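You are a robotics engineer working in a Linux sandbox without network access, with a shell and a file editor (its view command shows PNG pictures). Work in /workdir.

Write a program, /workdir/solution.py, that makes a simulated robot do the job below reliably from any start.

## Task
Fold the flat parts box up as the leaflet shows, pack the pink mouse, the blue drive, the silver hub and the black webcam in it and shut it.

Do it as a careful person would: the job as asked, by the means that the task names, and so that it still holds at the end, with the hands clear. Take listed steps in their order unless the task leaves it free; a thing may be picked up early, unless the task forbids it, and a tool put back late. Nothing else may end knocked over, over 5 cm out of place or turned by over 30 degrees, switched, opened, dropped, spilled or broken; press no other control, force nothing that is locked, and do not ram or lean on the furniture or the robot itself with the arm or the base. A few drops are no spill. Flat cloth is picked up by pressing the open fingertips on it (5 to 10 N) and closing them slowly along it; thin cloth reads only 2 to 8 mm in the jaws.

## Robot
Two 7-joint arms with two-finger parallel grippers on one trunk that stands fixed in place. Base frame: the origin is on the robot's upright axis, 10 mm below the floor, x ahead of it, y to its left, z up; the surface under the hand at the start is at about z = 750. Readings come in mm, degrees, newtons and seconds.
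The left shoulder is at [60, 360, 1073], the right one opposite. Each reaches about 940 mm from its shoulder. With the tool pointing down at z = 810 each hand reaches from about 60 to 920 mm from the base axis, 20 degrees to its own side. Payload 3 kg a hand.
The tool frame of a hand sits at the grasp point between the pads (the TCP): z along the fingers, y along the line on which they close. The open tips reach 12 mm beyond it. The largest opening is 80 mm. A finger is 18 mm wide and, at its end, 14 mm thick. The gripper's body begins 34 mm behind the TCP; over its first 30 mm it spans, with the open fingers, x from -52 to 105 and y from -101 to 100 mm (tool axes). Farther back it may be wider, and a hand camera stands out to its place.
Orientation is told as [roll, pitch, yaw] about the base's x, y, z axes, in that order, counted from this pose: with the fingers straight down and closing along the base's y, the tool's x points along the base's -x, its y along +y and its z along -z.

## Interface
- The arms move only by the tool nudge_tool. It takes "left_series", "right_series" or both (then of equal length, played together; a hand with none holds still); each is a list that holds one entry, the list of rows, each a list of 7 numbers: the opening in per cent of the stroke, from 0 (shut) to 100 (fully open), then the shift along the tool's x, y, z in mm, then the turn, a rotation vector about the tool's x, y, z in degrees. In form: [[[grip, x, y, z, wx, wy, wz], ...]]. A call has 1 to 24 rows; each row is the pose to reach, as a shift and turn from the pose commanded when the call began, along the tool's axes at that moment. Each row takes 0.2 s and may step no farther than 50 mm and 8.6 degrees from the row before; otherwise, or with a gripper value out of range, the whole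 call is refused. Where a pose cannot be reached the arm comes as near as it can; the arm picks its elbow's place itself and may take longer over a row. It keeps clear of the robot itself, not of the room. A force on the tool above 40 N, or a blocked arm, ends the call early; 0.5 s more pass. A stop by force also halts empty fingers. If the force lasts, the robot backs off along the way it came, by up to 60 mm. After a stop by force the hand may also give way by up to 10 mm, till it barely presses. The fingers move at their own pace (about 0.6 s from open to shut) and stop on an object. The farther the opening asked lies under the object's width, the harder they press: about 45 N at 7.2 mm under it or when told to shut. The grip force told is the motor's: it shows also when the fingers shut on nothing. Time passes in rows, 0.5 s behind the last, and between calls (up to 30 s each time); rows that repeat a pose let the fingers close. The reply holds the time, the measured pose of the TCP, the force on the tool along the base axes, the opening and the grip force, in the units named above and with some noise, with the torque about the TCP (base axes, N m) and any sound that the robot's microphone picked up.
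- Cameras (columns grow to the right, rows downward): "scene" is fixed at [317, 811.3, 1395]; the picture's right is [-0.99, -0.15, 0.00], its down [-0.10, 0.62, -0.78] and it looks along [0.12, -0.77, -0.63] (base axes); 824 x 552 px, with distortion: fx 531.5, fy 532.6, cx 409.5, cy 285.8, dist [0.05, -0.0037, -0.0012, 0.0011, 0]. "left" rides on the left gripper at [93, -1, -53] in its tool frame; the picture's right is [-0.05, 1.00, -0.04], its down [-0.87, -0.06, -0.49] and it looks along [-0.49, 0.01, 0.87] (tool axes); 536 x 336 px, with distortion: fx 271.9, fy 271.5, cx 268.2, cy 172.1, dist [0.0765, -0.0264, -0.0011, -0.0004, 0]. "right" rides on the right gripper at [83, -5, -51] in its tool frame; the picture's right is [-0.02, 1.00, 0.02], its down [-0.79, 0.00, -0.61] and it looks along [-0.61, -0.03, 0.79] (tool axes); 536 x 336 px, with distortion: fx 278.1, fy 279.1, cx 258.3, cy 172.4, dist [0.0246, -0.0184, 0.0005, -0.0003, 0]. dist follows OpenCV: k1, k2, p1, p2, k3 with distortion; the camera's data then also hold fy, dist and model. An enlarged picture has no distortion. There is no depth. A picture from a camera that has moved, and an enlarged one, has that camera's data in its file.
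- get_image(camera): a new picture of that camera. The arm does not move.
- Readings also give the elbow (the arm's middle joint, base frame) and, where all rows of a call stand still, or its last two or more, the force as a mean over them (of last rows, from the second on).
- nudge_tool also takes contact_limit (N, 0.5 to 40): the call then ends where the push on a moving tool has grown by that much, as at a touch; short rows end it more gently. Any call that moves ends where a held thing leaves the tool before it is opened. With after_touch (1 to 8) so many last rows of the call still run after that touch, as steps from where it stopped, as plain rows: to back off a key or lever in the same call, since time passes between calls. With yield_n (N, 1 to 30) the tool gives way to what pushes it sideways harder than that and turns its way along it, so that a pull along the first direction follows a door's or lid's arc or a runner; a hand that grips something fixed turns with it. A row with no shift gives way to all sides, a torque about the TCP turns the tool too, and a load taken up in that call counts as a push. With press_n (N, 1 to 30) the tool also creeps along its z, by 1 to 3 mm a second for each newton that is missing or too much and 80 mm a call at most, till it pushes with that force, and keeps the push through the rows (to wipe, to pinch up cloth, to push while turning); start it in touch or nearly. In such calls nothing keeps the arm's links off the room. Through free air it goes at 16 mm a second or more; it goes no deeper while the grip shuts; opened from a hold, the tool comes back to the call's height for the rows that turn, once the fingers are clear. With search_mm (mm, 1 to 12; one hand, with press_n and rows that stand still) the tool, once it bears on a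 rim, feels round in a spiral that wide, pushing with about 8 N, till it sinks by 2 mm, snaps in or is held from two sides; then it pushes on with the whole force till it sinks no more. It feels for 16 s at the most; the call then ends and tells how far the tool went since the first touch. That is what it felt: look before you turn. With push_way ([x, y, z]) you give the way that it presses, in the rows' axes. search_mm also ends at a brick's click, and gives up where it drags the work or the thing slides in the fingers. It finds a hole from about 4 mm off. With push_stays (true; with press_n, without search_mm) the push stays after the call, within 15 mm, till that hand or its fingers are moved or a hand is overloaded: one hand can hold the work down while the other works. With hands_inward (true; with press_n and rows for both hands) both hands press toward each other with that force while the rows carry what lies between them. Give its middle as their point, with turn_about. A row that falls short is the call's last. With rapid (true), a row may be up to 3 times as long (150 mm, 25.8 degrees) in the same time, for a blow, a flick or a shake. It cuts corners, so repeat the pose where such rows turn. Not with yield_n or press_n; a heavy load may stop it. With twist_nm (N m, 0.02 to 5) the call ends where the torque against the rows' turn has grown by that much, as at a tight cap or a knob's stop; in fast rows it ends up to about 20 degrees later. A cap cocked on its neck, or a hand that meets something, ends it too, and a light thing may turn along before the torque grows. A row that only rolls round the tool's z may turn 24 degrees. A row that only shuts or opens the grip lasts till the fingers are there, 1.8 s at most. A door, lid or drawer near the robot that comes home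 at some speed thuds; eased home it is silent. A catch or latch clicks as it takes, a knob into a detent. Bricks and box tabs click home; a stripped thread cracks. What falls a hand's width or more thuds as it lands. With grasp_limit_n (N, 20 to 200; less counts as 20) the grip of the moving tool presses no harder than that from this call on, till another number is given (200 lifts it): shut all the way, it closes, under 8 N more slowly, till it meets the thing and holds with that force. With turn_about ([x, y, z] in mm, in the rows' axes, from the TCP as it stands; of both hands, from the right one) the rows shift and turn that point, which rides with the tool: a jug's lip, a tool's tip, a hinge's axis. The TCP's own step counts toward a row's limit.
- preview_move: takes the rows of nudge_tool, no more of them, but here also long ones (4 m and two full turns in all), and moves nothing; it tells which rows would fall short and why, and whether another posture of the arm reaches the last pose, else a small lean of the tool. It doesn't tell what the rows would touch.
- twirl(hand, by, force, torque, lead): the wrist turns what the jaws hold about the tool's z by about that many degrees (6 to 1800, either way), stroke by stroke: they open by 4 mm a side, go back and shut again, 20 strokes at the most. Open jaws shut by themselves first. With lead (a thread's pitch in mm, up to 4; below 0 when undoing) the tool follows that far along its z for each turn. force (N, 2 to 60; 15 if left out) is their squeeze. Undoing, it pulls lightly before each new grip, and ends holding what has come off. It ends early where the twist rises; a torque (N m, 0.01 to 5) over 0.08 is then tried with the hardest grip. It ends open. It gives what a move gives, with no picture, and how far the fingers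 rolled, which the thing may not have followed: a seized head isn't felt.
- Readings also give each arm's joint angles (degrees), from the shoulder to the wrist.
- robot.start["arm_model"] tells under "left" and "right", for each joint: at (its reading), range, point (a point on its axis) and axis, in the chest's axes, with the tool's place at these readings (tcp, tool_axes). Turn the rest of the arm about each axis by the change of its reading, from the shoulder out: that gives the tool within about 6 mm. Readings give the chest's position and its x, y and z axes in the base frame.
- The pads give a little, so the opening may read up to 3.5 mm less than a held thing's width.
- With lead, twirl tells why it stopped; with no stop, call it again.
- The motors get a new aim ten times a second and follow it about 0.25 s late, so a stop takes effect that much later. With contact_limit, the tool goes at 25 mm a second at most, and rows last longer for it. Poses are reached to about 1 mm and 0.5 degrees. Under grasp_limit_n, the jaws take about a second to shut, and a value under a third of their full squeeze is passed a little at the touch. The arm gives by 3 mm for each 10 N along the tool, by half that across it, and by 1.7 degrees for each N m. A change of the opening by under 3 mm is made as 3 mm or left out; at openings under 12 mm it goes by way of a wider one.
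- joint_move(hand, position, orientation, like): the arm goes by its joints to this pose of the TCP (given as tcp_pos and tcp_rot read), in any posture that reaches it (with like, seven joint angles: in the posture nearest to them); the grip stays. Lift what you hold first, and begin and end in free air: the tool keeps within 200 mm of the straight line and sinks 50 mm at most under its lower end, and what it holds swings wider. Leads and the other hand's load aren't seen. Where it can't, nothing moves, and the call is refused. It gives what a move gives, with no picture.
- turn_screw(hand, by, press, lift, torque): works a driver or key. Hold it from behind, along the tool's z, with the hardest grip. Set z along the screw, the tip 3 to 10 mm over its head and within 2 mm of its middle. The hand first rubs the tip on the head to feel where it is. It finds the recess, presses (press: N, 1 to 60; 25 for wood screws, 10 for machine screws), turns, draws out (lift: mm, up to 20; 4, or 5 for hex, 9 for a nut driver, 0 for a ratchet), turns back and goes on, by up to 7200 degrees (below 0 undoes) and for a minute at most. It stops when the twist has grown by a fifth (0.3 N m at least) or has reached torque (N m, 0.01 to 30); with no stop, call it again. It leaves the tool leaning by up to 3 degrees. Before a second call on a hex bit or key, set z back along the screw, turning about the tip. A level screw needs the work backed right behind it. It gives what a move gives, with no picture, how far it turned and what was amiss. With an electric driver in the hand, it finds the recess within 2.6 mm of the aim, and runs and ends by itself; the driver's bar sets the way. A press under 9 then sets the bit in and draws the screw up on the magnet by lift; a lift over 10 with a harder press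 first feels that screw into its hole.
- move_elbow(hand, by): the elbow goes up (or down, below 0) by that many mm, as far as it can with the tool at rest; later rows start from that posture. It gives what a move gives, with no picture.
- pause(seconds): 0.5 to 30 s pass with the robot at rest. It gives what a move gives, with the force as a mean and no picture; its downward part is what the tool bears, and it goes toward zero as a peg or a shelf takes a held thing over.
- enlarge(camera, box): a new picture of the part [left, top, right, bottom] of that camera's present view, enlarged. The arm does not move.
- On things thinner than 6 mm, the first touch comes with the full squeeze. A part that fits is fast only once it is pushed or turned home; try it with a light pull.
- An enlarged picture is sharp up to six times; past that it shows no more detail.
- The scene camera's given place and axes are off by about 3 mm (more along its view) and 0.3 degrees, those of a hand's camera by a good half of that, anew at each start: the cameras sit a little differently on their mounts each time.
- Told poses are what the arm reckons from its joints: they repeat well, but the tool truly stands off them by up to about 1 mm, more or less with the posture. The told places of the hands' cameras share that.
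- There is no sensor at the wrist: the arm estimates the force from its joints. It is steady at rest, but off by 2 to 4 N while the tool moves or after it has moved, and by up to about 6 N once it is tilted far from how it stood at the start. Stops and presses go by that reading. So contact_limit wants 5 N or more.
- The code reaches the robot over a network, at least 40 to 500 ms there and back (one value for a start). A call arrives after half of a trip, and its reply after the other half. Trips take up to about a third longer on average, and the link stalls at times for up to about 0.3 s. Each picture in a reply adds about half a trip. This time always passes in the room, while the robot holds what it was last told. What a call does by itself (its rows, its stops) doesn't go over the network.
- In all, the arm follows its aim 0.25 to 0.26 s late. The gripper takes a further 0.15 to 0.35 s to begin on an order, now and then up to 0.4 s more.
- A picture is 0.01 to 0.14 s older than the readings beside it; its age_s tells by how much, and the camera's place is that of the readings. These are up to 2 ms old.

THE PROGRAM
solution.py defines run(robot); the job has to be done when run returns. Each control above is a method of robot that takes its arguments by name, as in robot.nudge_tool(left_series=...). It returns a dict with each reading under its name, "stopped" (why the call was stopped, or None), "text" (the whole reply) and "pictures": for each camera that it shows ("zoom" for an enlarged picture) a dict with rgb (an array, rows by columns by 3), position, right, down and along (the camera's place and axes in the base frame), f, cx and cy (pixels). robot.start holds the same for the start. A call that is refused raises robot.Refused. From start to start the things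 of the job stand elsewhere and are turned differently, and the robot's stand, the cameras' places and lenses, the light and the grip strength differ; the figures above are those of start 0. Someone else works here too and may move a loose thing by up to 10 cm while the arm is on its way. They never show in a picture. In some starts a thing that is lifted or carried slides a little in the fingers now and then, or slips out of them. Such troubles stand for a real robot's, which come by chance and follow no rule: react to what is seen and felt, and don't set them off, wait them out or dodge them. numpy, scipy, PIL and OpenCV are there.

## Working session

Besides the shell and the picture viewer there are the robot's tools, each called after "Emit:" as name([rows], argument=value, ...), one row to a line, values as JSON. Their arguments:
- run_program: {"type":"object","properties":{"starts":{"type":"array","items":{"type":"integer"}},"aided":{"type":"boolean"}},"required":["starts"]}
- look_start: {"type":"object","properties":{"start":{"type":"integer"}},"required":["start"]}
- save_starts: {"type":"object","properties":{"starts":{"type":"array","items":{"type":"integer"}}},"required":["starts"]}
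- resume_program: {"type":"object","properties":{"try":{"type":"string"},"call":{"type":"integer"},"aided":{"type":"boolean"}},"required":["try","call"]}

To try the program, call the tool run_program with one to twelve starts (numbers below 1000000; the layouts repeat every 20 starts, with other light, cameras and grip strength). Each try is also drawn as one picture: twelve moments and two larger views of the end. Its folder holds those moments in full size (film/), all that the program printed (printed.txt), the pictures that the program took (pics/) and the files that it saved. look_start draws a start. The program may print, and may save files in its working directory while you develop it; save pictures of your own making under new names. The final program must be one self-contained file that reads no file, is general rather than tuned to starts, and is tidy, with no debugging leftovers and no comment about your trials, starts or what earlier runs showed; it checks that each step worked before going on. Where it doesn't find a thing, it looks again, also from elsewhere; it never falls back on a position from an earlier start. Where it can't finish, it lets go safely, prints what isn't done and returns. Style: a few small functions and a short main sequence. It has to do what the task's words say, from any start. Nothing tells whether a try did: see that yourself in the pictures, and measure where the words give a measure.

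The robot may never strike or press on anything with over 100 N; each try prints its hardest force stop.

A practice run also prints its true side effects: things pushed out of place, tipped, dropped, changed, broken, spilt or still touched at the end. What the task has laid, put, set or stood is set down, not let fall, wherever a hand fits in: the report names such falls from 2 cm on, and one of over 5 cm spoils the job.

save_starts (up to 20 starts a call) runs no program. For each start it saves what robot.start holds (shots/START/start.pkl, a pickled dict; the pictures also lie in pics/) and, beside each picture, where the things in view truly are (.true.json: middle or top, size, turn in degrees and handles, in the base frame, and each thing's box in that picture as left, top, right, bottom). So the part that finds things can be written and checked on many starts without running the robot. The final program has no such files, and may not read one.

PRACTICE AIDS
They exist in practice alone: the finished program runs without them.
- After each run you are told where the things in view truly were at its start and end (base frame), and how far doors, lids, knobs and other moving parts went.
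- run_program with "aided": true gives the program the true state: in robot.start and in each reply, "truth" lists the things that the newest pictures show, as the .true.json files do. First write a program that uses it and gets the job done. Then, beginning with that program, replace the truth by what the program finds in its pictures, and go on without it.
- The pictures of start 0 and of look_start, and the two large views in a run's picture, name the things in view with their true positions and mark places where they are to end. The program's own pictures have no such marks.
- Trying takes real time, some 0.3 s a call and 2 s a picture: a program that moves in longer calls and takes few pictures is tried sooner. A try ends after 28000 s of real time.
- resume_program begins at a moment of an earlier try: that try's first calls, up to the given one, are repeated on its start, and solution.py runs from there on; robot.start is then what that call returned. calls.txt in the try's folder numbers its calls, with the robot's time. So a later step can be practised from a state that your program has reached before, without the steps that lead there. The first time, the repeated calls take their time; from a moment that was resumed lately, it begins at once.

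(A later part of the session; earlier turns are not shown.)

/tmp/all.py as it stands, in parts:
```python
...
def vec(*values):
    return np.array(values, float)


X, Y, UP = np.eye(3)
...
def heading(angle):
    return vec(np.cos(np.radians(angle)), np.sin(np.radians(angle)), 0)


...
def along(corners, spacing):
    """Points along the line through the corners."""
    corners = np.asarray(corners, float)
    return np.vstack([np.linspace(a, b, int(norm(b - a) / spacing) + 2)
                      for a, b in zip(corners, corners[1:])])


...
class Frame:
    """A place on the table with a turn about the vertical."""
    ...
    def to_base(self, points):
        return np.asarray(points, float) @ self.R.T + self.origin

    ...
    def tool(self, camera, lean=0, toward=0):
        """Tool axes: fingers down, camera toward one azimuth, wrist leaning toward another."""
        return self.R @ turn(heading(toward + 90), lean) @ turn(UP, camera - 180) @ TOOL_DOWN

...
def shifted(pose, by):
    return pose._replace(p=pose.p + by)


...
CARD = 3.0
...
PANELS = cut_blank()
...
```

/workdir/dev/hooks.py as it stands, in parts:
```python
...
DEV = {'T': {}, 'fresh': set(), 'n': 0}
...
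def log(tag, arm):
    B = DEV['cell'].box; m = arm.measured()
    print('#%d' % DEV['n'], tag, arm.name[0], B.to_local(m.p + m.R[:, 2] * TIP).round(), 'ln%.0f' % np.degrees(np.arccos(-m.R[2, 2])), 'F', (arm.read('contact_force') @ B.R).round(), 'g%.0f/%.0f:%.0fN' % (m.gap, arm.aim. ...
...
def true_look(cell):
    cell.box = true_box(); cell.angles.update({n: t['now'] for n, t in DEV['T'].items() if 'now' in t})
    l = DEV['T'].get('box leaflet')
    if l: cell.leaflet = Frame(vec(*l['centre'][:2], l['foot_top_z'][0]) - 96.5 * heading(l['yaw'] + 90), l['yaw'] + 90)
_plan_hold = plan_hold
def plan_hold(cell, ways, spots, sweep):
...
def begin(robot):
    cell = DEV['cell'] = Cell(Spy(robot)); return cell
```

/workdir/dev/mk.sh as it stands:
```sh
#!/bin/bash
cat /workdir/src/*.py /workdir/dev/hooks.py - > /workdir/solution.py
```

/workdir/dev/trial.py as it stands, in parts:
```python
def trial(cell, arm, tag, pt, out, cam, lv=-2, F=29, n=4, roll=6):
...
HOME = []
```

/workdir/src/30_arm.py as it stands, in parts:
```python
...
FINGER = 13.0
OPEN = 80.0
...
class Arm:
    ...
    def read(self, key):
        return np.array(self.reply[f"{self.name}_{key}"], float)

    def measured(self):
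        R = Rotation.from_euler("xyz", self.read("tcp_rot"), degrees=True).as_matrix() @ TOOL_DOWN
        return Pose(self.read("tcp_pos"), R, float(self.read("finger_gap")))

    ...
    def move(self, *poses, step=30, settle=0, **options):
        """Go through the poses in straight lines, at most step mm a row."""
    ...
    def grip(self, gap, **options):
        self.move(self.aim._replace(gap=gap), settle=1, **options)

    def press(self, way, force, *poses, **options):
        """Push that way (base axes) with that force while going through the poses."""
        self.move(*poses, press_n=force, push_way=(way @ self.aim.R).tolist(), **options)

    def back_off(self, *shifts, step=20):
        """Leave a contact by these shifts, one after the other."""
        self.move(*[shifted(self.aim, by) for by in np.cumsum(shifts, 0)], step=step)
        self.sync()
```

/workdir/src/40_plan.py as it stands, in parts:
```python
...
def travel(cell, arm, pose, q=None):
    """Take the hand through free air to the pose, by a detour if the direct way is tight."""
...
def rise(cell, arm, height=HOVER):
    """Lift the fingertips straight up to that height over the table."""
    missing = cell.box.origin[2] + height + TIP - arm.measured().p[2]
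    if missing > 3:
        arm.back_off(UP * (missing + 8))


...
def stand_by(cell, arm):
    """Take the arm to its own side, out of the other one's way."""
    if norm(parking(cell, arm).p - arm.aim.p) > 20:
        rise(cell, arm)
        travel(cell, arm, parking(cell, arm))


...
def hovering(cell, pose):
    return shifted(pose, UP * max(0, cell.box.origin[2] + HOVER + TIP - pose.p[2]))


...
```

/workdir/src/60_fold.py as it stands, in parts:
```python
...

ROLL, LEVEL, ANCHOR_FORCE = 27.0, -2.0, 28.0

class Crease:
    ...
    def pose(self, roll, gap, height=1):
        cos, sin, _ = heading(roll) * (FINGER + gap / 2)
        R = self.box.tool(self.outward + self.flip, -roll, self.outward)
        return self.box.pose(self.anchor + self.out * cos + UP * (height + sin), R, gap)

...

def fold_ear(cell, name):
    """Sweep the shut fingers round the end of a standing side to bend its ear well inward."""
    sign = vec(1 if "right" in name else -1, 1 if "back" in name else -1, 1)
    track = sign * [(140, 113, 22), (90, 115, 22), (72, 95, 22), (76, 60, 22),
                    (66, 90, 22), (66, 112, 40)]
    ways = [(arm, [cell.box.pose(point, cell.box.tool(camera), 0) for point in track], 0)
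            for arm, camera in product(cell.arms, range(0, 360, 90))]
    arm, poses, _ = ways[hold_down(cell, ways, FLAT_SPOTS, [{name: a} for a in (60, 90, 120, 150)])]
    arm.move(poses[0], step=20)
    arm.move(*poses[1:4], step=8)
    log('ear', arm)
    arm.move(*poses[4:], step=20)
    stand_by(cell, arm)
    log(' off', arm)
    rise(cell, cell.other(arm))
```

View /workdir/pics/maps.png

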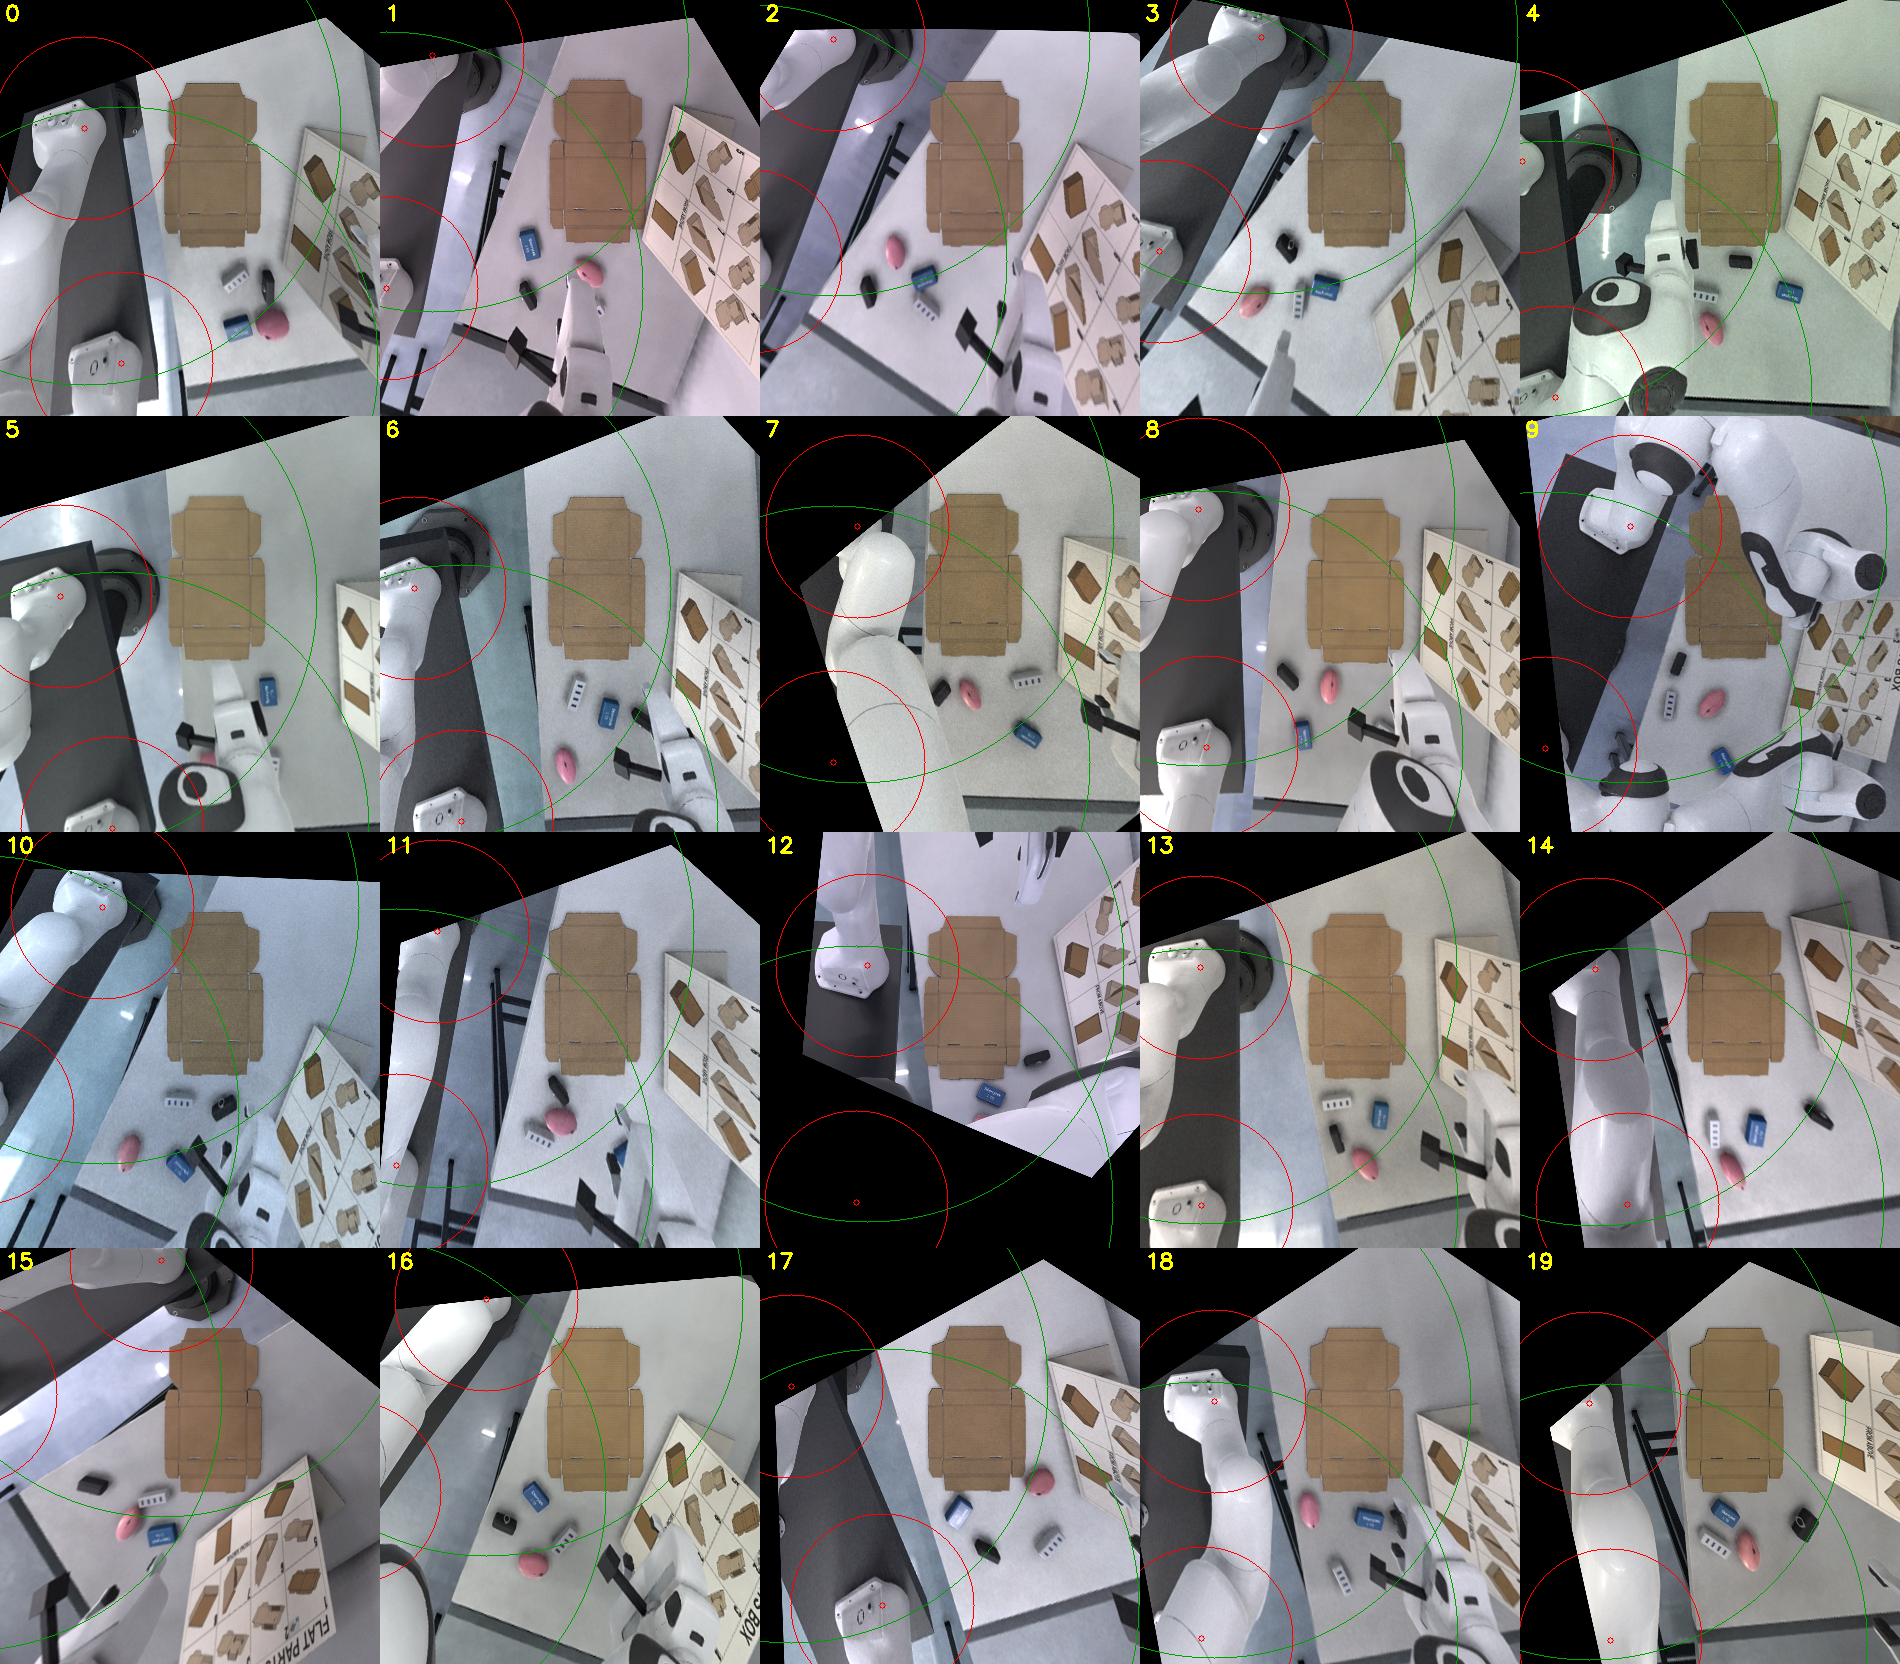

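View /workdir/start0/pics/000_scene.png

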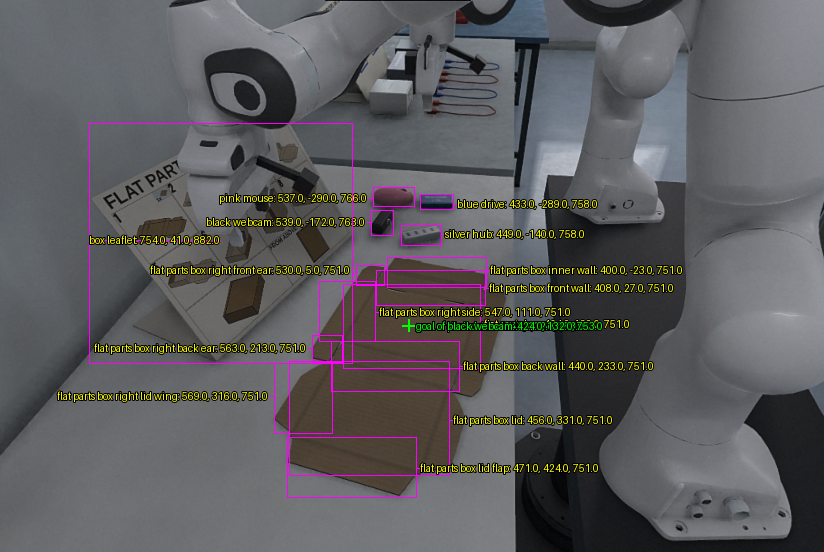

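```bash
cd /workdir && cat dev/maps.py dev/ortho.py dev/geo.py | head -80
```

```text
import cv2,numpy as np,pickle
PP=np.load('dev/poses.npy'); ims=[]
for i in range(20):
    P=PP[i]; s=pickle.load(open(f'shots/{i}/start.pkl','rb')); c=s['pictures']['scene']
    S=0.33
    X,Y=np.meshgrid(np.arange(-650,500,1/S),np.arange(560,-700,-1/S)); a=np.radians(P[3])
    W=np.stack([P[0]+np.cos(a)*X-np.sin(a)*Y,P[1]+np.sin(a)*X+np.cos(a)*Y,0*X+P[2]],-1)
    d=W-c['position'];z=np.maximum(d@c['along'],1)
    x=d@c['right']/z;y=d@c['down']/z;r=x*x+y*y;k=1+c['dist'][0]*np.minimum(r,1.5)
    o=cv2.remap(c['rgb'][:,:,::-1],(x*k*c['f']+c['cx']).astype('f4'),(y*k*c['fy']+c['cy']).astype('f4'),cv2.INTER_LINEAR)
    o=np.clip(o*(210/np.percentile(o,95)),0,255).astype('u1')
    for sh in ([60,360],[60,-360]):
        d=np.array(sh)-P[:2]; q=(np.cos(a)*d[0]+np.sin(a)*d[1],-np.sin(a)*d[0]+np.cos(a)*d[1])
        for r,col in ((10,(0,0,255)),(280,(0,0,255)),(780,(0,160,0))):
            cv2.circle(o,(int((q[0]+650)*S),int((560-q[1])*S)),int(r*S),col,1)
    cv2.putText(o,str(i),(5,20),0,.7,(0,255,255),2); ims.append(o)
cv2.imwrite('pics/maps.png',np.vstack([np.hstack(ims[j*5:j*5+5]) for j in range(4)]))
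import cv2,numpy as np,json
P=np.load('dev/poses.npy')[12]
S=3.0
xs=np.arange(-170,170,1/S); ys=np.arange(335,-200,-1/S)
X,Y=np.meshgrid(xs,ys); a=np.radians(P[3])
W=np.stack([P[0]+np.cos(a)*X-np.sin(a)*Y,P[1]+np.sin(a)*X+np.cos(a)*Y,0*X+P[2]+1.5],-1)
acc=np.zeros(X.shape+(3,));w=np.zeros(X.shape)
for f,wt in [(f'runs/004_start12/pics/{i:03d}_zoom',1) for i in range(9,15)]+[('runs/002_start12/pics/002_zoom',.01)]:
    c=json.load(open(f+'.json'));im=cv2.imread(f+'.png')
    d=W-c['position'];z=d@c['along']
    u=(d@c['right']/z*c['f']+c['cx']).astype('f4');v=(d@c['down']/z*c['f']+c['cy']).astype('f4')
    m=((u>0)&(v>0)&(u<im.shape[1]-1)&(v<im.shape[0]-1))*wt
    acc+=cv2.remap(im,u,v,cv2.INTER_LINEAR)*m[...,None];w+=m
o=np.clip(acc/np.maximum(w,1e-6)[...,None]*1.7,0,255).astype('u1')
cv2.imwrite('pics/ortho_raw.png',o)
g=o.copy()
for x in range(-160,170,20):
    cv2.line(g,(int((x+170)*S),0),(int((x+170)*S),o.shape[0]),(255,255,0),1);cv2.putText(o,str(x),(int((x+170)*S)-12,12),0,.4,(0,255,255))
for y in range(-180,335,20):
    cv2.line(g,(0,int((335-y)*S)),(o.shape[1],int((335-y)*S)),(255,255,0),1);cv2.putText(o,str(y),(0,int((335-y)*S)),0,.4,(0,255,255))
cv2.imwrite('pics/ortho.png',cv2.addWeighted(o,.85,g,.15,0))
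import json,numpy as np,collections
from scipy.optimize import least_squares
obs=[]
P0=[]
for i in range(20):
    T={}
    for c in ['scene','left','right']:
        for t in json.load(open(f'shots/{i}/pics/000_{c}.true.json'))['things']: T[t['name']]=t
    b=T['flat parts box']; P0.append([*b['centre'],np.radians(b['yaw'])])
    obs.append((i,'c',b['centre'])); obs.append((i,'inside',T['flat parts box inside']['top']))
    for n,t in T.items():
        if 'pivot' in t:
            obs.append((i,n[15:]+' pivot',t['pivot'])); obs.append((i,n[15:]+' centre',t['centre']))
            if 'handles' in t: obs.append((i,n[15:]+' handle',t['handles'][0]))
P=np.array(P0)
for it in range(30):
    L=collections.defaultdict(list)
    for i,k,p in obs:
        c,s=np.cos(P[i,3]),np.sin(P[i,3]); d=np.array(p)-P[i,:3]
        L[k].append([c*d[0]+s*d[1],-s*d[0]+c*d[1],d[2]])
    M={k:np.mean(v,0) for k,v in L.items()}
    for i in range(20):
        A=np.array([M[k] for j,k,p in obs if j==i]);B=np.array([p for j,k,p in obs if j==i])
        def f(q):
            c,s=np.cos(q[3]),np.sin(q[3]); return (A@np.array([[c,s,0],[-s,c,0],[0,0,1]])+q[:3]-B).ravel()
        P[i]=least_squares(f,P[i]).x
for k in sorted(M): print(k,M[k].round(1),len(L[k]))
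P[:,3]=np.degrees(P[:,3]); print(P.round(2)); np.save('dev/poses.npy',P)
```

```bash
cd /workdir && cat dev/trial.py - <<'E' | dev/mk.sh
def run(robot):
    cell = begin(robot); true_look(cell); DEV['quiet'] = 1
    if cell.leaflet is None: cell.leaflet = Frame(cell.box.to_base((400, 0, 0)), cell.box.yaw)
    HOME.append(cell.box.origin.copy())
    trial(cell, cell.right, 'ls over lv-2', (-146.5, -20), 180, -90, lv=-2, n=4)
    trial(cell, cell.right, 'ls over lv-7', (-146.5, -20), 180, -90, lv=-7, n=4)
E
```

```text
(no output)
```

Emit:
run_program(starts=[5], aided=true)

```text
start 5: the program ran to its end; ended at 112 s after 78 calls; force stops 0; side effects: none; picture: runs/047_start5/film.png
truly, at the start (base frame, mm): flat parts box middle [512.0, 245.0, 739.0], turned -13.0 degrees; pink mouse middle [396.0, -223.0, 754.0], turned 66.0 degrees; flat parts box inside top [512.0, 247.0, 741.0], turned -13.0 degrees; blue drive middle [602.0, -51.0, 746.0], turned 83.0 degrees; silver hub middle [564.0, -283.0, 747.0], turned -108.0 degrees; black webcam middle [495.0, -42.0, 750.0], turned -64.0 degrees; flat parts box front wall middle [489.0, 143.0, 739.0], turned to -0.0 degrees (shut 90.0, open 0.0); flat parts box wall top middle [484.0, 118.0, 739.0], turned to -0.0 degrees (shut 90.0, open 0.0); flat parts box left side middle [391.0, 272.0, 739.0], turned to -0.0 degrees (shut 90.0, open 0.0); flat parts box left front ear middle [368.0, 168.0, 739.0], turned to -0.0 degrees (shut 90.0, open 0.0); flat parts box inner wall middle [478.0, 93.0, 739.0], turned to 0.0 degrees (shut 90.0, open 0.0); flat parts box back wall middle [535.0, 347.0, 739.0], turned to -0.0 degrees (shut 90.0, open 0.0); flat parts box right side middle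 [633.0, 218.0, 739.0], turned to 0.0 degrees (shut 90.0, open 0.0); flat parts box right front ear middle [610.0, 114.0, 739.0], turned to -0.0 degrees (shut 90.0, open 0.0); flat parts box left back ear middle [414.0, 373.0, 739.0], turned to 0.0 degrees (shut 90.0, open 0.0); flat parts box right back ear middle [656.0, 319.0, 739.0], turned to 0.0 degrees (shut 90.0, open 0.0)
truly, at the end (base frame, mm): flat parts box middle [519.0, 247.0, 739.0], turned -13.0 degrees; pink mouse middle [396.0, -223.0, 754.0], turned 66.0 degrees; flat parts box inside top [519.0, 249.0, 741.0], turned -13.0 degrees; blue drive middle [602.0, -51.0, 746.0], turned 83.0 degrees; silver hub middle [564.0, -283.0, 747.0], turned -108.0 degrees; black webcam middle [495.0, -42.0, 750.0], turned -64.0 degrees; flat parts box left side middle [398.0, 274.0, 743.0], turned to 10.1 degrees (shut 90.0, open 0.0); flat parts box left front ear middle [375.0, 170.0, 743.0], turned to 0.0 degrees (shut 90.0, open 0.0); flat parts box left back ear middle [421.0, 375.0, 743.0], turned to 0.0 degrees (shut 90.0, open 0.0); flat parts box front wall middle [496.0, 145.0, 739.0], turned to 0.0 degrees (shut 90.0, open 0.0); flat parts box wall top middle [490.0, 120.0, 739.0], turned to -0.0 degrees (shut 90.0, open 0.0); flat parts box back wall middle [542.0, 349.0, 739.0], turned to -0.0 degrees (shut 90.0, open 0.0); flat parts box inner wall middle [485.0, 95.0, 739.0], turned to -0.0 degrees (shut 90.0, open 0.0); flat parts box left lid wing middle [453.0, 473.0, 739.0], turned to 0.0 degrees (shut 90.0, open 0.0); flat parts box right side middle [640.0, 220.0, 739.0], turned to 0.1 degrees (shut 90.0, open 0.0); flat parts box lid middle [563.0, 446.0, 739.0], turned to 0.0 degrees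 (shut 90.0, open 0.0)
truly, parts that move: flat parts box front wall turns from 90 (shut) to 0 (open) degrees: -0 at the start, -0 to 0.1 on the way, 0 at the end; flat parts box wall top turns from 90 (shut) to 0 (open) degrees: -0 at the start, -0 to -0 on the way, -0 at the end; flat parts box left side turns from 90 (shut) to 0 (open) degrees: -0 at the start, -0 to 29.1 on the way, 10.1 at the end; flat parts box left front ear turns from 90 (shut) to 0 (open) degrees: -0 at the start, -0 to -0 on the way, 0 at the end; flat parts box inner wall turns from 90 (shut) to 0 (open) degrees: 0 at the start, 0 to 0 on the way, -0 at the end; flat parts box back wall turns from 90 (shut) to 0 (open) degrees: -0 at the start, -0 to -0 on the way, -0 at the end; flat parts box right side turns from 90 (shut) to 0 (open) degrees: 0 at the start, 0 to 0.1 on the way, 0.1 at the end; flat parts box right front ear turns from 90 (shut) to 0 (open) degrees: -0 at the start, -0 to -0 on the way, 0 at the end
r ls over lv-2  ok(g75,19N) ok(g75,19N) ok(g74,19N) ok(g74,20N)
r ls over lv-7  ok(g72,15N) ok(g71,12N) ok(g71,14N) ok(g71,11N)
```

```bash
cd /workdir && for r in 044 045 046; do for d in runs/${r}_*; do echo $d; cut -c1-170 $d/printed.txt | tail -14; done; done; grep -h "STOP\|stopped" runs/04[0-3]*/printed.txt | cut -c1-200 | head -24
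```

```text
runs/044_start17
P a0.7 g73.4 0N T9 P21 u108.4 z2.0 roll-1.8 538.0
r0.5 a1.3 g73.1 0N T8 P21 u107.3 z2.2 roll-1.1 539.0
g71 a1.3 g72.8 11N T8 P22 u107.1 z2.2 roll-1.1 539.0
r3 a4.8 g72.5 9N T9 P21 u106.0 z3.7 roll1.0 540.0
g68 a4.6 g71.9 18N T8 P23 u105.8 z3.6 roll0.9 540.0
   #61 stopped in row 2 (left hand): 41 N 
STOP a0.0 g71.6 1N T1 P0 u105.0 z5.7 roll2.6 547.0

left side 15
press a0.0 g79.8 1N T5 P11 u110.3 z2.0 roll-1.7 550.0
g77 a0.0 g77.1 1N T4 P10 u109.6 z2.1 roll-1.8 549.0
   #69 stopped in row 2 (left hand): 40 N 
STOP a0.0 g73.9 0N T1 P2 u108.8 z2.1 roll-1.8 551.0

runs/045_start2
l inner wall 0/g79/0N/T-14 0/g75/6N/T-6 2/g74/18N/T-2 6/g74/18N/T-0 
l inner wall 1/g80/0N/T-15 0/g76/6N/T-5 2/g75/17N/T1 6/g74/19N/T-0 
r inner wall 0/g80/0N/T2 0/g76/9N/T4 2/g75/18N/T6 5/g75/17N/T7 
r inner wall 1/g80/0N/T0 1/g76/10N/T3 2/g75/19N/T5 5/g74/17N/T7 
r inner wall 1/g80/0N/T1 0/g77/10N/T3 2/g75/18N/T5 5/g75/17N/T5 
r inner wall 1/g80/0N/T2 1/g76/10N/T4 2/g75/17N/T4 5/g74/19N/T7 
   #137 stopped in row 3 (left hand): 41 N 
l left side 0/g80/0N/T6 STOP True
   #145 stopped in row 2 (left hand): 42 N 
l left side 0/g80/0N/T5 0/g75/8N/T11 STOP True
   #153 stopped in row 2 (left hand): 41 N 
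l left side 1/g80/0N/T5 0/g76/6N/T9 STOP True
   #165 stopped in row 2 (left hand): 53 N 
l left side 1/g80/0N/T5 1/g75/5N/T9 STOP True
runs/046_start17
r inner wall left edge  ok(g67,0N) STOPa ok(g67,0N) ok(g68,0N)
r inner wall front edge  STOPa ok(g74,18N) ok(g73,17N) STOPa
r inner wall front edge cam0  ok(g76,18N) STOPb STOPa STOPb
r left front ear end  STOPb STOPa STOPa STOPa
r left front ear outer  STOPa STOPb ok(g75,18N) STOPa
r left back ear outer  STOPb ok(g75,18N) ok(g74,18N) ok(g72,18N)
r left side y-60  ok(g72,17N) ok(g71,14N) STOPb STOPa
r left side y60  STOPb STOPb STOPa ok(g75,17N)
l flap left edge  STOPa STOPa ok(g74,18N) ok(g68,0N)
l left wing 240  STOPa STOPa STOPa ok(g75,18N)
   #7 stopped in row 2 (right hand): 64 N 
left side 0 4 0 -0/g75/5N/P30 STOP True
   #14 stopped in row 3 (right hand): 57 N 
left side 0 4 0 STOP True
   #34 stopped in row 2 (right hand): 41 N 
left side 0 -4 0 0/g74/3N/P29 3/g70/1N/P23 STOP True
   #42 stopped in row 2 (right hand): 44 N 
left side 0 -4 0 0/g75/5N/P29 STOP True
   #59 stopped in row 4 (right hand): 48 N 
left side 0 8 0 STOP True
   #88 stopped in row 2 (right hand): 44 N 
left side 0 -8 0 -0/g75/3N/P29 STOP True
   #95 stopped in row 4 (right hand): 53 N 
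left side 0 -8 0 STOP True
   #144 stopped in row 2 (right hand): 49 N 
left side 0 0 -3 -0/g75/4N/P30 STOP True
   #172 stopped in row 2 (right hand): 52 N 
left side 0 2 0 0/g76/7N/P27 STOP True
   #180 stopped in row 2 (right hand): 66 N 
left side 0 2 0 1/g75/4N/P28 STOP True
   #199 stopped in row 2 (right hand): 49 N 
left side 0 4 3 1/g75/4N/P32 STOP True
   #228 stopped in row 2 (right hand): 49 N 
left side 0 0 0 0/g75/4N/P28 STOP True
```

```bash
cd /workdir && cat dev/trial.py - <<'E' | dev/mk.sh
def slide(cell, arm, d, cam):
    p = cell.box.pose((0, 0, 20), cell.box.tool(cam), 80)
    travel(cell, arm, hovering(cell, p))
    arm.move(p); arm.move(shifted(p, UP * -21), shifted(p, UP * -21 + d), step=4); arm.back_off(UP * 22); true_look(cell); rise(cell, arm)
    HOME[:] = [cell.box.origin.copy()]; print(cell.box.origin, cell.box.yaw)
def run(robot):
    cell = begin(robot); true_look(cell); DEV['quiet'] = 1
    if cell.leaflet is None: cell.leaflet = Frame(cell.box.to_base((400, 0, 0)), cell.box.yaw)
    stand_by(cell, cell.left)
    slide(cell, cell.right, vec(65, 0, 0), -90)
    trial(cell, cell.right, 'ls +65', (-146.5, -20), 180, -90, lv=-2, n=6)
    stand_by(cell, cell.right)
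    slide(cell, cell.left, vec(100, 0, 0), 90)
    trial(cell, cell.left, 'ls +165', (-146.5, -20), 180, 90, lv=-2, n=6)
E
```

```text
(no output)
```

Emit:
run_program(starts=[5], aided=true)

```text
start 5: the program ran to its end; ended at 175 s after 116 calls; force stops 10, the hardest at 73 N; side effects: none; picture: runs/048_start5/film.png
truly, at the start (base frame, mm): flat parts box middle [512.0, 245.0, 739.0], turned -13.0 degrees; pink mouse middle [396.0, -223.0, 754.0], turned 66.0 degrees; flat parts box inside top [512.0, 247.0, 741.0], turned -13.0 degrees; blue drive middle [602.0, -51.0, 746.0], turned 83.0 degrees; silver hub middle [564.0, -283.0, 747.0], turned -108.0 degrees; black webcam middle [495.0, -42.0, 750.0], turned -64.0 degrees; flat parts box front wall middle [489.0, 143.0, 739.0], turned to -0.0 degrees (shut 90.0, open 0.0); flat parts box wall top middle [484.0, 118.0, 739.0], turned to -0.0 degrees (shut 90.0, open 0.0); flat parts box left side middle [391.0, 272.0, 739.0], turned to -0.0 degrees (shut 90.0, open 0.0); flat parts box left front ear middle [368.0, 168.0, 739.0], turned to -0.0 degrees (shut 90.0, open 0.0); flat parts box inner wall middle [478.0, 93.0, 739.0], turned to 0.0 degrees (shut 90.0, open 0.0); flat parts box back wall middle [535.0, 347.0, 739.0], turned to -0.0 degrees (shut 90.0, open 0.0); flat parts box right side middle [633.0, 218.0, 739.0], turned to 0.0 degrees (shut 90.0, open 0.0); flat parts box right front ear middle [610.0, 114.0, 739.0], turned to -0.0 degrees (shut 90.0, open 0.0); flat parts box left back ear middle [414.0, 373.0, 739.0], turned to 0.0 degrees (shut 90.0, open 0.0); flat parts box right back ear middle [656.0, 319.0, 739.0], turned to 0.0 degrees (shut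 90.0, open 0.0)
truly, at the end (base frame, mm): flat parts box middle [636.0, 249.0, 739.0], turned -10.0 degrees; pink mouse middle [396.0, -223.0, 754.0], turned 66.0 degrees; flat parts box inside top [636.0, 251.0, 741.0], turned -10.0 degrees; blue drive middle [602.0, -51.0, 746.0], turned 83.0 degrees; silver hub middle [564.0, -283.0, 747.0], turned -108.0 degrees; black webcam middle [495.0, -42.0, 750.0], turned -64.0 degrees; flat parts box left side middle [514.0, 271.0, 739.0], turned to 0.5 degrees (shut 90.0, open 0.0); flat parts box left front ear middle [494.0, 166.0, 740.0], turned to 0.0 degrees (shut 90.0, open 0.0); flat parts box left back ear middle [533.0, 373.0, 740.0], turned to 0.0 degrees (shut 90.0, open 0.0); flat parts box front wall middle [617.0, 147.0, 739.0], turned to 0.0 degrees (shut 90.0, open 0.0); flat parts box wall top middle [612.0, 121.0, 739.0], turned to -0.0 degrees (shut 90.0, open 0.0); flat parts box back wall middle [655.0, 352.0, 739.0], turned to 0.0 degrees (shut 90.0, open 0.0); flat parts box inner wall middle [608.0, 96.0, 739.0], turned to -0.0 degrees (shut 90.0, open 0.0); flat parts box left lid wing middle [561.0, 473.0, 739.0], turned to 0.0 degrees (shut 90.0, open 0.0); flat parts box right side middle [758.0, 227.0, 739.0], turned to 0.1 degrees (shut 90.0, open 0.0); flat parts box lid middle [672.0, 449.0, 739.0], turned to -0.0 degrees (shut 90.0, open 0.0)
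truly, parts that move: flat parts box front wall turns from 90 (shut) to 0 (open) degrees: -0 at the start, -0 to 0.1 on the way, 0 at the end; flat parts box wall top turns from 90 (shut) to 0 (open) degrees: -0 at the start, -0 to -0 on the way, -0 at the end; flat parts box left side turns from 90 (shut) to 0 (open) degrees: -0 at the start, -0 to 9.1 on the way, 0.5 at the end; flat parts box left front ear turns from 90 (shut) to 0 (open) degrees: -0 at the start, -0 to -0 on the way, 0 at the end; flat parts box inner wall turns from 90 (shut) to 0 (open) degrees: 0 at the start, 0 to 0 on the way, -0 at the end; flat parts box back wall turns from 90 (shut) to 0 (open) degrees: -0 at the start, -0 to -0 on the way, 0 at the end; flat parts box right side turns from 90 (shut) to 0 (open) degrees: 0 at the start, 0 to 0.1 on the way, 0.1 at the end; flat parts box right front ear turns from 90 (shut) to 0 (open) degrees: -0 at the start, -0 to -0 on the way, 0 at the end
[552. 248. 738.] -11.0
r ls +65  ok(g70,8N) STOPb STOPb STOPb STOPc ok(g72,14N)
[630. 251. 738.] -11.0
l ls +165  STOPa STOPa STOPb STOPa ok(g70,9N) STOPd STOPa
```

```bash
cd /workdir && python - <<'E'
import re
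s = open('src/60_fold.py').read()
a = s.index('ROLL, LEVEL'); b = s.index('def fold_ear')
s = s[:a] + '''ROLL, LEVEL, ANCHOR_FORCE = 26.0, -2.0, 29.0


class Crease:
    """Poses of a hand that folds a flat panel: one fingertip stands on the card inside the
    crease and the hand rolls about it, while the other finger takes the panel along."""

    def __init__(self, box, name, width, station, flip):
        panel = PANELS[name]
        self.box, self.width, self.outward, self.flip = box, width, panel.outward, flip
        self.inset = min(FINGER + OPEN - width - 4, 48)
        self.wide = self.inset - FINGER + width + 4
        self.out = heading(panel.outward)
        self.anchor = self.out * (panel.hinge - self.inset) + np.abs(self.out[[1, 0, 2]]) * station

    def pose(self, roll, gap, height=1):
        cos, sin, _ = heading(roll) * (FINGER + gap / 2)
        R = self.box.tool(self.outward + self.flip, -roll, self.outward)
        return self.box.pose(self.anchor + self.out * cos + UP * (height + sin), R, gap)

    def pinching(self, roll, edge_height, squeeze=7):
        """The panel's edge, which lies that high on the pad, is pinched toward the anchor."""
        cos, sin, _ = heading(roll) * self.inset
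        gap = cos + np.sqrt(self.width ** 2 - (sin + edge_height) ** 2) - FINGER - 1
        return self.pose(roll, gap)._replace(gap=gap - squeeze)

    def bending_gap(self, angle):
        """The opening at which the rolled hand has bent the panel over to that angle."""
        roll = ROLL + LEVEL
        offset = self.inset * heading(angle)[1] + CARD / 2 * (1 + heading(angle)[0])
        return offset / heading(angle - roll)[1] - FINGER


def anchored(arm, poses, force=ANCHOR_FORCE, squeeze=20):
    """Go through the poses, two at a time, with the anchor finger pressed down."""
    for first in range(0, len(poses), 2):
        arm.press(-UP, force, *[pose._replace(gap=OPEN - 3.1 * round((OPEN - pose.gap) / 3.1))
                                for pose in poses[first:first + 2]],
                  push_stays=True, grasp_limit_n=squeeze)
        if DEV.get('v'): log('  .', arm)


def lift_edge(arm, crease, edge_height, roll):
    """Set the anchor finger down, pinch the panel's edge and roll it up."""
    arm.move(crease.pose(LEVEL, crease.wide, 9), step=20)
    arm.move(crease.pose(LEVEL, crease.wide), step=3)
    arm.press(-UP, ANCHOR_FORCE, settle=5, push_stays=True)
    anchored(arm, [crease.pose(LEVEL, crease.wide)._replace(gap=crease.wide - 3)]
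             + [crease.pinching(LEVEL, edge_height, squeeze) for squeeze in (-2, 1, 1)]
             + [crease.pinching(r, edge_height) for r in np.arange(0, roll + 1, 2)])
    log('lifted', arm)


def slide_finger(arm, crease, roll, gap, **options):
    start = arm.measured().gap
    gaps = np.linspace(start, gap, int(abs(start - gap) / 3.1) + 2)
    anchored(arm, [crease.pose(roll, now)._replace(gap=soon)
                   for now, soon in zip(gaps, [*gaps[1:], gap])], **options)
    log('slid', arm)


def fold_panel(cell, arm, crease, angle):
    """Take a flat panel off the table and bend it over to that angle."""
    travel(cell, arm, hovering(cell, crease.pose(LEVEL, crease.wide)))
    lift_edge(arm, crease, 0, 18)
    slide_finger(arm, crease, 18, arm.measured().gap + 5, force=15)
    arm.back_off(UP * 14, step=5)
    arm.grip(crease.wide)
    log(' off', arm)
    lift_edge(arm, crease, crease.width / 4.5, ROLL)
    slide_finger(arm, crease, ROLL, crease.bending_gap(angle) - 3, force=22, squeeze=35)
    slide_finger(arm, crease, ROLL, 45, force=12)
    arm.back_off(UP * 15, step=5)
    rise(cell, arm)
    log(' off', arm)


''' + s[b:]
open('src/60_fold.py','w').write(s)
h = open('dev/hooks.py').read()
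h = h.replace("_plan_hold = plan_hold", "    elif cell.leaflet is None: cell.leaflet = Frame(cell.box.to_base((400, 0, 0)), cell.box.yaw)\n_plan_hold = plan_hold")
open('dev/hooks.py','w').write(h)
E
dev/mk.sh <<'E'
def run(robot):
    cell = begin(robot); true_look(cell); DEV['v'] = 1
    stand_by(cell, cell.left)
    fold_panel(cell, cell.right, Crease(cell.box, 'left side', 45, 0, 90), 135)
    true_look(cell); DEV['v'] = 0
    stand_by(cell, cell.right)
    fold_panel(cell, cell.left, Crease(cell.box, 'right side', 45, 0, 90), 135)
E
```

```text
(no output)
```

Emit:
run_program(starts=[5], aided=true)

```text
start 5: the program crashed; ended at 16 s after 10 calls; force stops 1, the hardest at 48 N; side effects: sp box is still touched; picture: runs/049_start5/film.png
truly, at the start (base frame, mm): flat parts box middle [512.0, 245.0, 739.0], turned -13.0 degrees; pink mouse middle [396.0, -223.0, 754.0], turned 66.0 degrees; flat parts box inside top [512.0, 247.0, 741.0], turned -13.0 degrees; blue drive middle [602.0, -51.0, 746.0], turned 83.0 degrees; silver hub middle [564.0, -283.0, 747.0], turned -108.0 degrees; black webcam middle [495.0, -42.0, 750.0], turned -64.0 degrees; flat parts box front wall middle [489.0, 143.0, 739.0], turned to -0.0 degrees (shut 90.0, open 0.0); flat parts box wall top middle [484.0, 118.0, 739.0], turned to -0.0 degrees (shut 90.0, open 0.0); flat parts box left side middle [391.0, 272.0, 739.0], turned to -0.0 degrees (shut 90.0, open 0.0); flat parts box left front ear middle [368.0, 168.0, 739.0], turned to -0.0 degrees (shut 90.0, open 0.0); flat parts box inner wall middle [478.0, 93.0, 739.0], turned to 0.0 degrees (shut 90.0, open 0.0); flat parts box back wall middle [535.0, 347.0, 739.0], turned to -0.0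 degrees (shut 90.0, open 0.0); flat parts box right side middle [633.0, 218.0, 739.0], turned to 0.0 degrees (shut 90.0, open 0.0); flat parts box right front ear middle [610.0, 114.0, 739.0], turned to -0.0 degrees (shut 90.0, open 0.0); flat parts box left back ear middle [414.0, 373.0, 739.0], turned to 0.0 degrees (shut 90.0, open 0.0); flat parts box right back ear middle [656.0, 319.0, 739.0], turned to 0.0 degrees (shut 90.0, open 0.0)
truly, at the end (base frame, mm): flat parts box middle [516.0, 247.0, 739.0], turned -13.0 degrees; pink mouse middle [396.0, -223.0, 754.0], turned 66.0 degrees; flat parts box inside top [516.0, 249.0, 741.0], turned -13.0 degrees; blue drive middle [602.0, -51.0, 746.0], turned 83.0 degrees; silver hub middle [564.0, -283.0, 747.0], turned -108.0 degrees; black webcam middle [495.0, -42.0, 750.0], turned -64.0 degrees; flat parts box left side middle [395.0, 275.0, 739.0], turned to 0.0 degrees (shut 90.0, open 0.0); flat parts box left back ear middle [419.0, 376.0, 739.0], turned to 0.0 degrees (shut 90.0, open 0.0); flat parts box left front ear middle [371.0, 172.0, 739.0], turned to 0.0 degrees (shut 90.0, open 0.0); flat parts box front wall middle [492.0, 146.0, 739.0], turned to 0.0 degrees (shut 90.0, open 0.0); flat parts box back wall middle [540.0, 349.0, 739.0], turned to -0.0 degrees (shut 90.0, open 0.0); flat parts box wall top middle [486.0, 120.0, 739.0], turned to -0.0 degrees (shut 90.0, open 0.0); flat parts box inner wall middle [480.0, 96.0, 739.0], turned to 0.0 degrees (shut 90.0, open 0.0); flat parts box left lid wing middle [452.0, 474.0, 739.0], turned to 0.0 degrees (shut 90.0, open 0.0); flat parts box lid middle [562.0, 445.0, 739.0], turned to -0.0 degrees (shut 90.0, open 0.0); flat parts box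 right side middle [637.0, 219.0, 739.0], turned to 0.1 degrees (shut 90.0, open 0.0)
truly, parts that move: flat parts box front wall turns from 90 (shut) to 0 (open) degrees: -0 at the start, -0 to -0 on the way, 0 at the end; flat parts box wall top turns from 90 (shut) to 0 (open) degrees: -0 at the start, -0 to -0 on the way, -0 at the end; flat parts box left side turns from 90 (shut) to 0 (open) degrees: -0 at the start, -0 to 6.6 on the way, 0 at the end; flat parts box left front ear turns from 90 (shut) to 0 (open) degrees: -0 at the start, -0 to -0 on the way, 0 at the end; flat parts box inner wall turns from 90 (shut) to 0 (open) degrees: 0 at the start, 0 to 0 on the way, 0 at the end; flat parts box back wall turns from 90 (shut) to 0 (open) degrees: -0 at the start, -0 to -0 on the way, -0 at the end; flat parts box right side turns from 90 (shut) to 0 (open) degrees: 0 at the start, 0 to 0.1 on the way, 0.1 at the end; flat parts box right front ear turns from 90 (shut) to 0 (open) degrees: -0 at the start, -0 to -0 on the way, -0 at the end
#7   . r [-108.    3.    0.] ln4 F [ -6. -11.  28.] g77/77:0N box 513,247,-13 
#8   . r [-108.    3.    0.] ln4 F [-6. -9. 29.] g75/74:8N box 513,247,-13 
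#9   . r [-107.    3.    3.] ln0 F [-3. -8. 24.] g75/68:18N box 513,247,-13 ls=7
   #10 stopped in row 2 (right hand): 48 N 
Traceback (most recent call last):
  File "solution.py", line 637, in run
    fold_panel(cell, cell.right, Crease(cell.box, 'left side', 45, 0, 90), 135)
    ~~~~~~~~~~^^^^^^^^^^^^^^^^^^^^^^^^^^^^^^^^^^^^^^^^^^^^^^^^^^^^^^^^^^^^^^^^^
  File "solution.py", line 555, in fold_panel
    lift_edge(arm, crease, 0, 18)
    ~~~~~~~~~^^^^^^^^^^^^^^^^^^^^
  File "solution.py", line 538, in lift_edge
    anchored(arm, [crease.pose(LEVEL, crease.wide)._replace(gap=crease.wide - 3)]
    ~~~~~~~~^^^^^^^^^^^^^^^^^^^^^^^^^^^^^^^^^^^^^^^^^^^^^^^^^^^^^^^^^^^^^^^^^^^^^
  File "solution.py", line 527, in anchored
    arm.press(-UP, force, *[pose._replace(gap=OPEN - 3.1 * round((OPEN - pose.gap) / 3.1))
    ~~~~~~~~~^^^^^^^^^^^^^^^^^^^^^^^^^^^^^^^^^^^^^^^^^^^^^^^^^^^^^^^^^^^^^^^^^^^^^^^^^^^^^
  File "solution.py", line 292, in press
    self.move(*poses, press_n=force, push_way=(way @ self.aim.R).tolist(), **options)
    ~~~~~~~~~^^^^^^^^^^^^^^^^^^^^^^^^^^^^^^^^^^^^^^^^^^^^^^^^^^^^^^^^^^^^^^^^^^^^^^^^
  File "solution.py", line 275, in move
    self.check()
    ~~~~~~~~~~^^
  File "solution.py", line 281, in check
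    raise Trouble(f"the {self.name} arm: {problem}")
<run_path>.Trouble: the right arm: stopped in row 2 (right hand): the force on the tool passed its limit at 48 N (the readings are from after the stop); the commanded pose is now the measured one
```

```bash
cd /workdir; for d in runs/00[5-9]* runs/0[1-3]*; do echo "$d stops=$(grep -c -i 'stopped' $d/printed.txt) ls=$(grep -o 'ls=[-0-9]*' $d/printed.txt | tr '\n' ' ' | sed 's/ls=//g' | cut -c1-70) rs=$(grep -o 'rs=[-0-9]*' $d/printed.txt | tr '\n' ' ' | sed 's/rs=//g'| cut -c1-50)"; done; ls runs/049_start5; cat runs/049_start5/calls.txt | cut -c1-250
```

```text
runs/005_start13 stops=0 ls= rs=
runs/006_start13 stops=2 ls= rs=
runs/007_start13 stops=0 ls= rs=
runs/008_start13 stops=0 ls= rs=3 6 11 3 7 10 2 5 10 4 7 12 
runs/009_start13 stops=0 ls= rs=35 44 19 19 19 19 19 19 19 19 19 19 19 
runs/010_start13 stops=0 ls= rs=57 26 88 44 107 49 126 66 139 75 75 
runs/011_start14 stops=0 ls= rs=1 1 
runs/012_start14 stops=2 ls= rs=
runs/013_start14 stops=0 ls= rs=
runs/014_start14 stops=0 ls= rs=
runs/015_start14 stops=0 ls= rs=
runs/016_start14 stops=0 ls= rs=
runs/017_start14 stops=2 ls= rs=
runs/018_start14 stops=0 ls=0  rs=0 
runs/019_start14 stops=0 ls= rs=
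runs/020_start14 stops=2 ls= rs=
runs/021_start14 stops=0 ls= rs=
runs/022_start14 stops=0 ls= rs=
runs/023_start14 stops=0 ls= rs=
runs/024_start14 stops=2 ls= rs=
runs/025_start14 stops=0 ls= rs=
runs/026_start14 stops=2 ls= rs=
runs/027_start14 stops=0 ls= rs=
runs/028_start14 stops=0 ls= rs=
runs/029_start13 stops=0 ls= rs=8 15 20 
runs/030_start14 stops=0 ls= rs=
runs/031_start14 stops=2 ls= rs=
runs/032_start14 stops=2 ls= rs=
runs/033_start13 stops=2 ls= rs=
runs/033_start14 stops=2 ls= rs=
runs/034_start14 stops=2 ls=9 0  rs=10 21 32 13 
runs/035_start14 stops=2 ls= rs=
runs/036_start14 stops=1 ls= rs=
runs/037_start14 stops=0 ls=3 7 0  rs=
runs/038_start14 stops=1 ls= rs=18 
runs/038_start16 stops=1 ls= rs=
runs/038_start17 stops=1 ls= rs=18 
runs/039_start17 stops=6 ls= rs=
calls.txt
film
film.png
pics
printed.txt
solution.py
1 1.4 s joint_move
2 3.9 s joint_move
3 5.1 s nudge_tool
4 6.8 s nudge_tool
5 8.1 s nudge_tool
6 9.9 s nudge_tool
7 11.5 s nudge_tool
8 13.1 s nudge_tool
9 14.2 s nudge_tool
10 15.5 s nudge_tool
```

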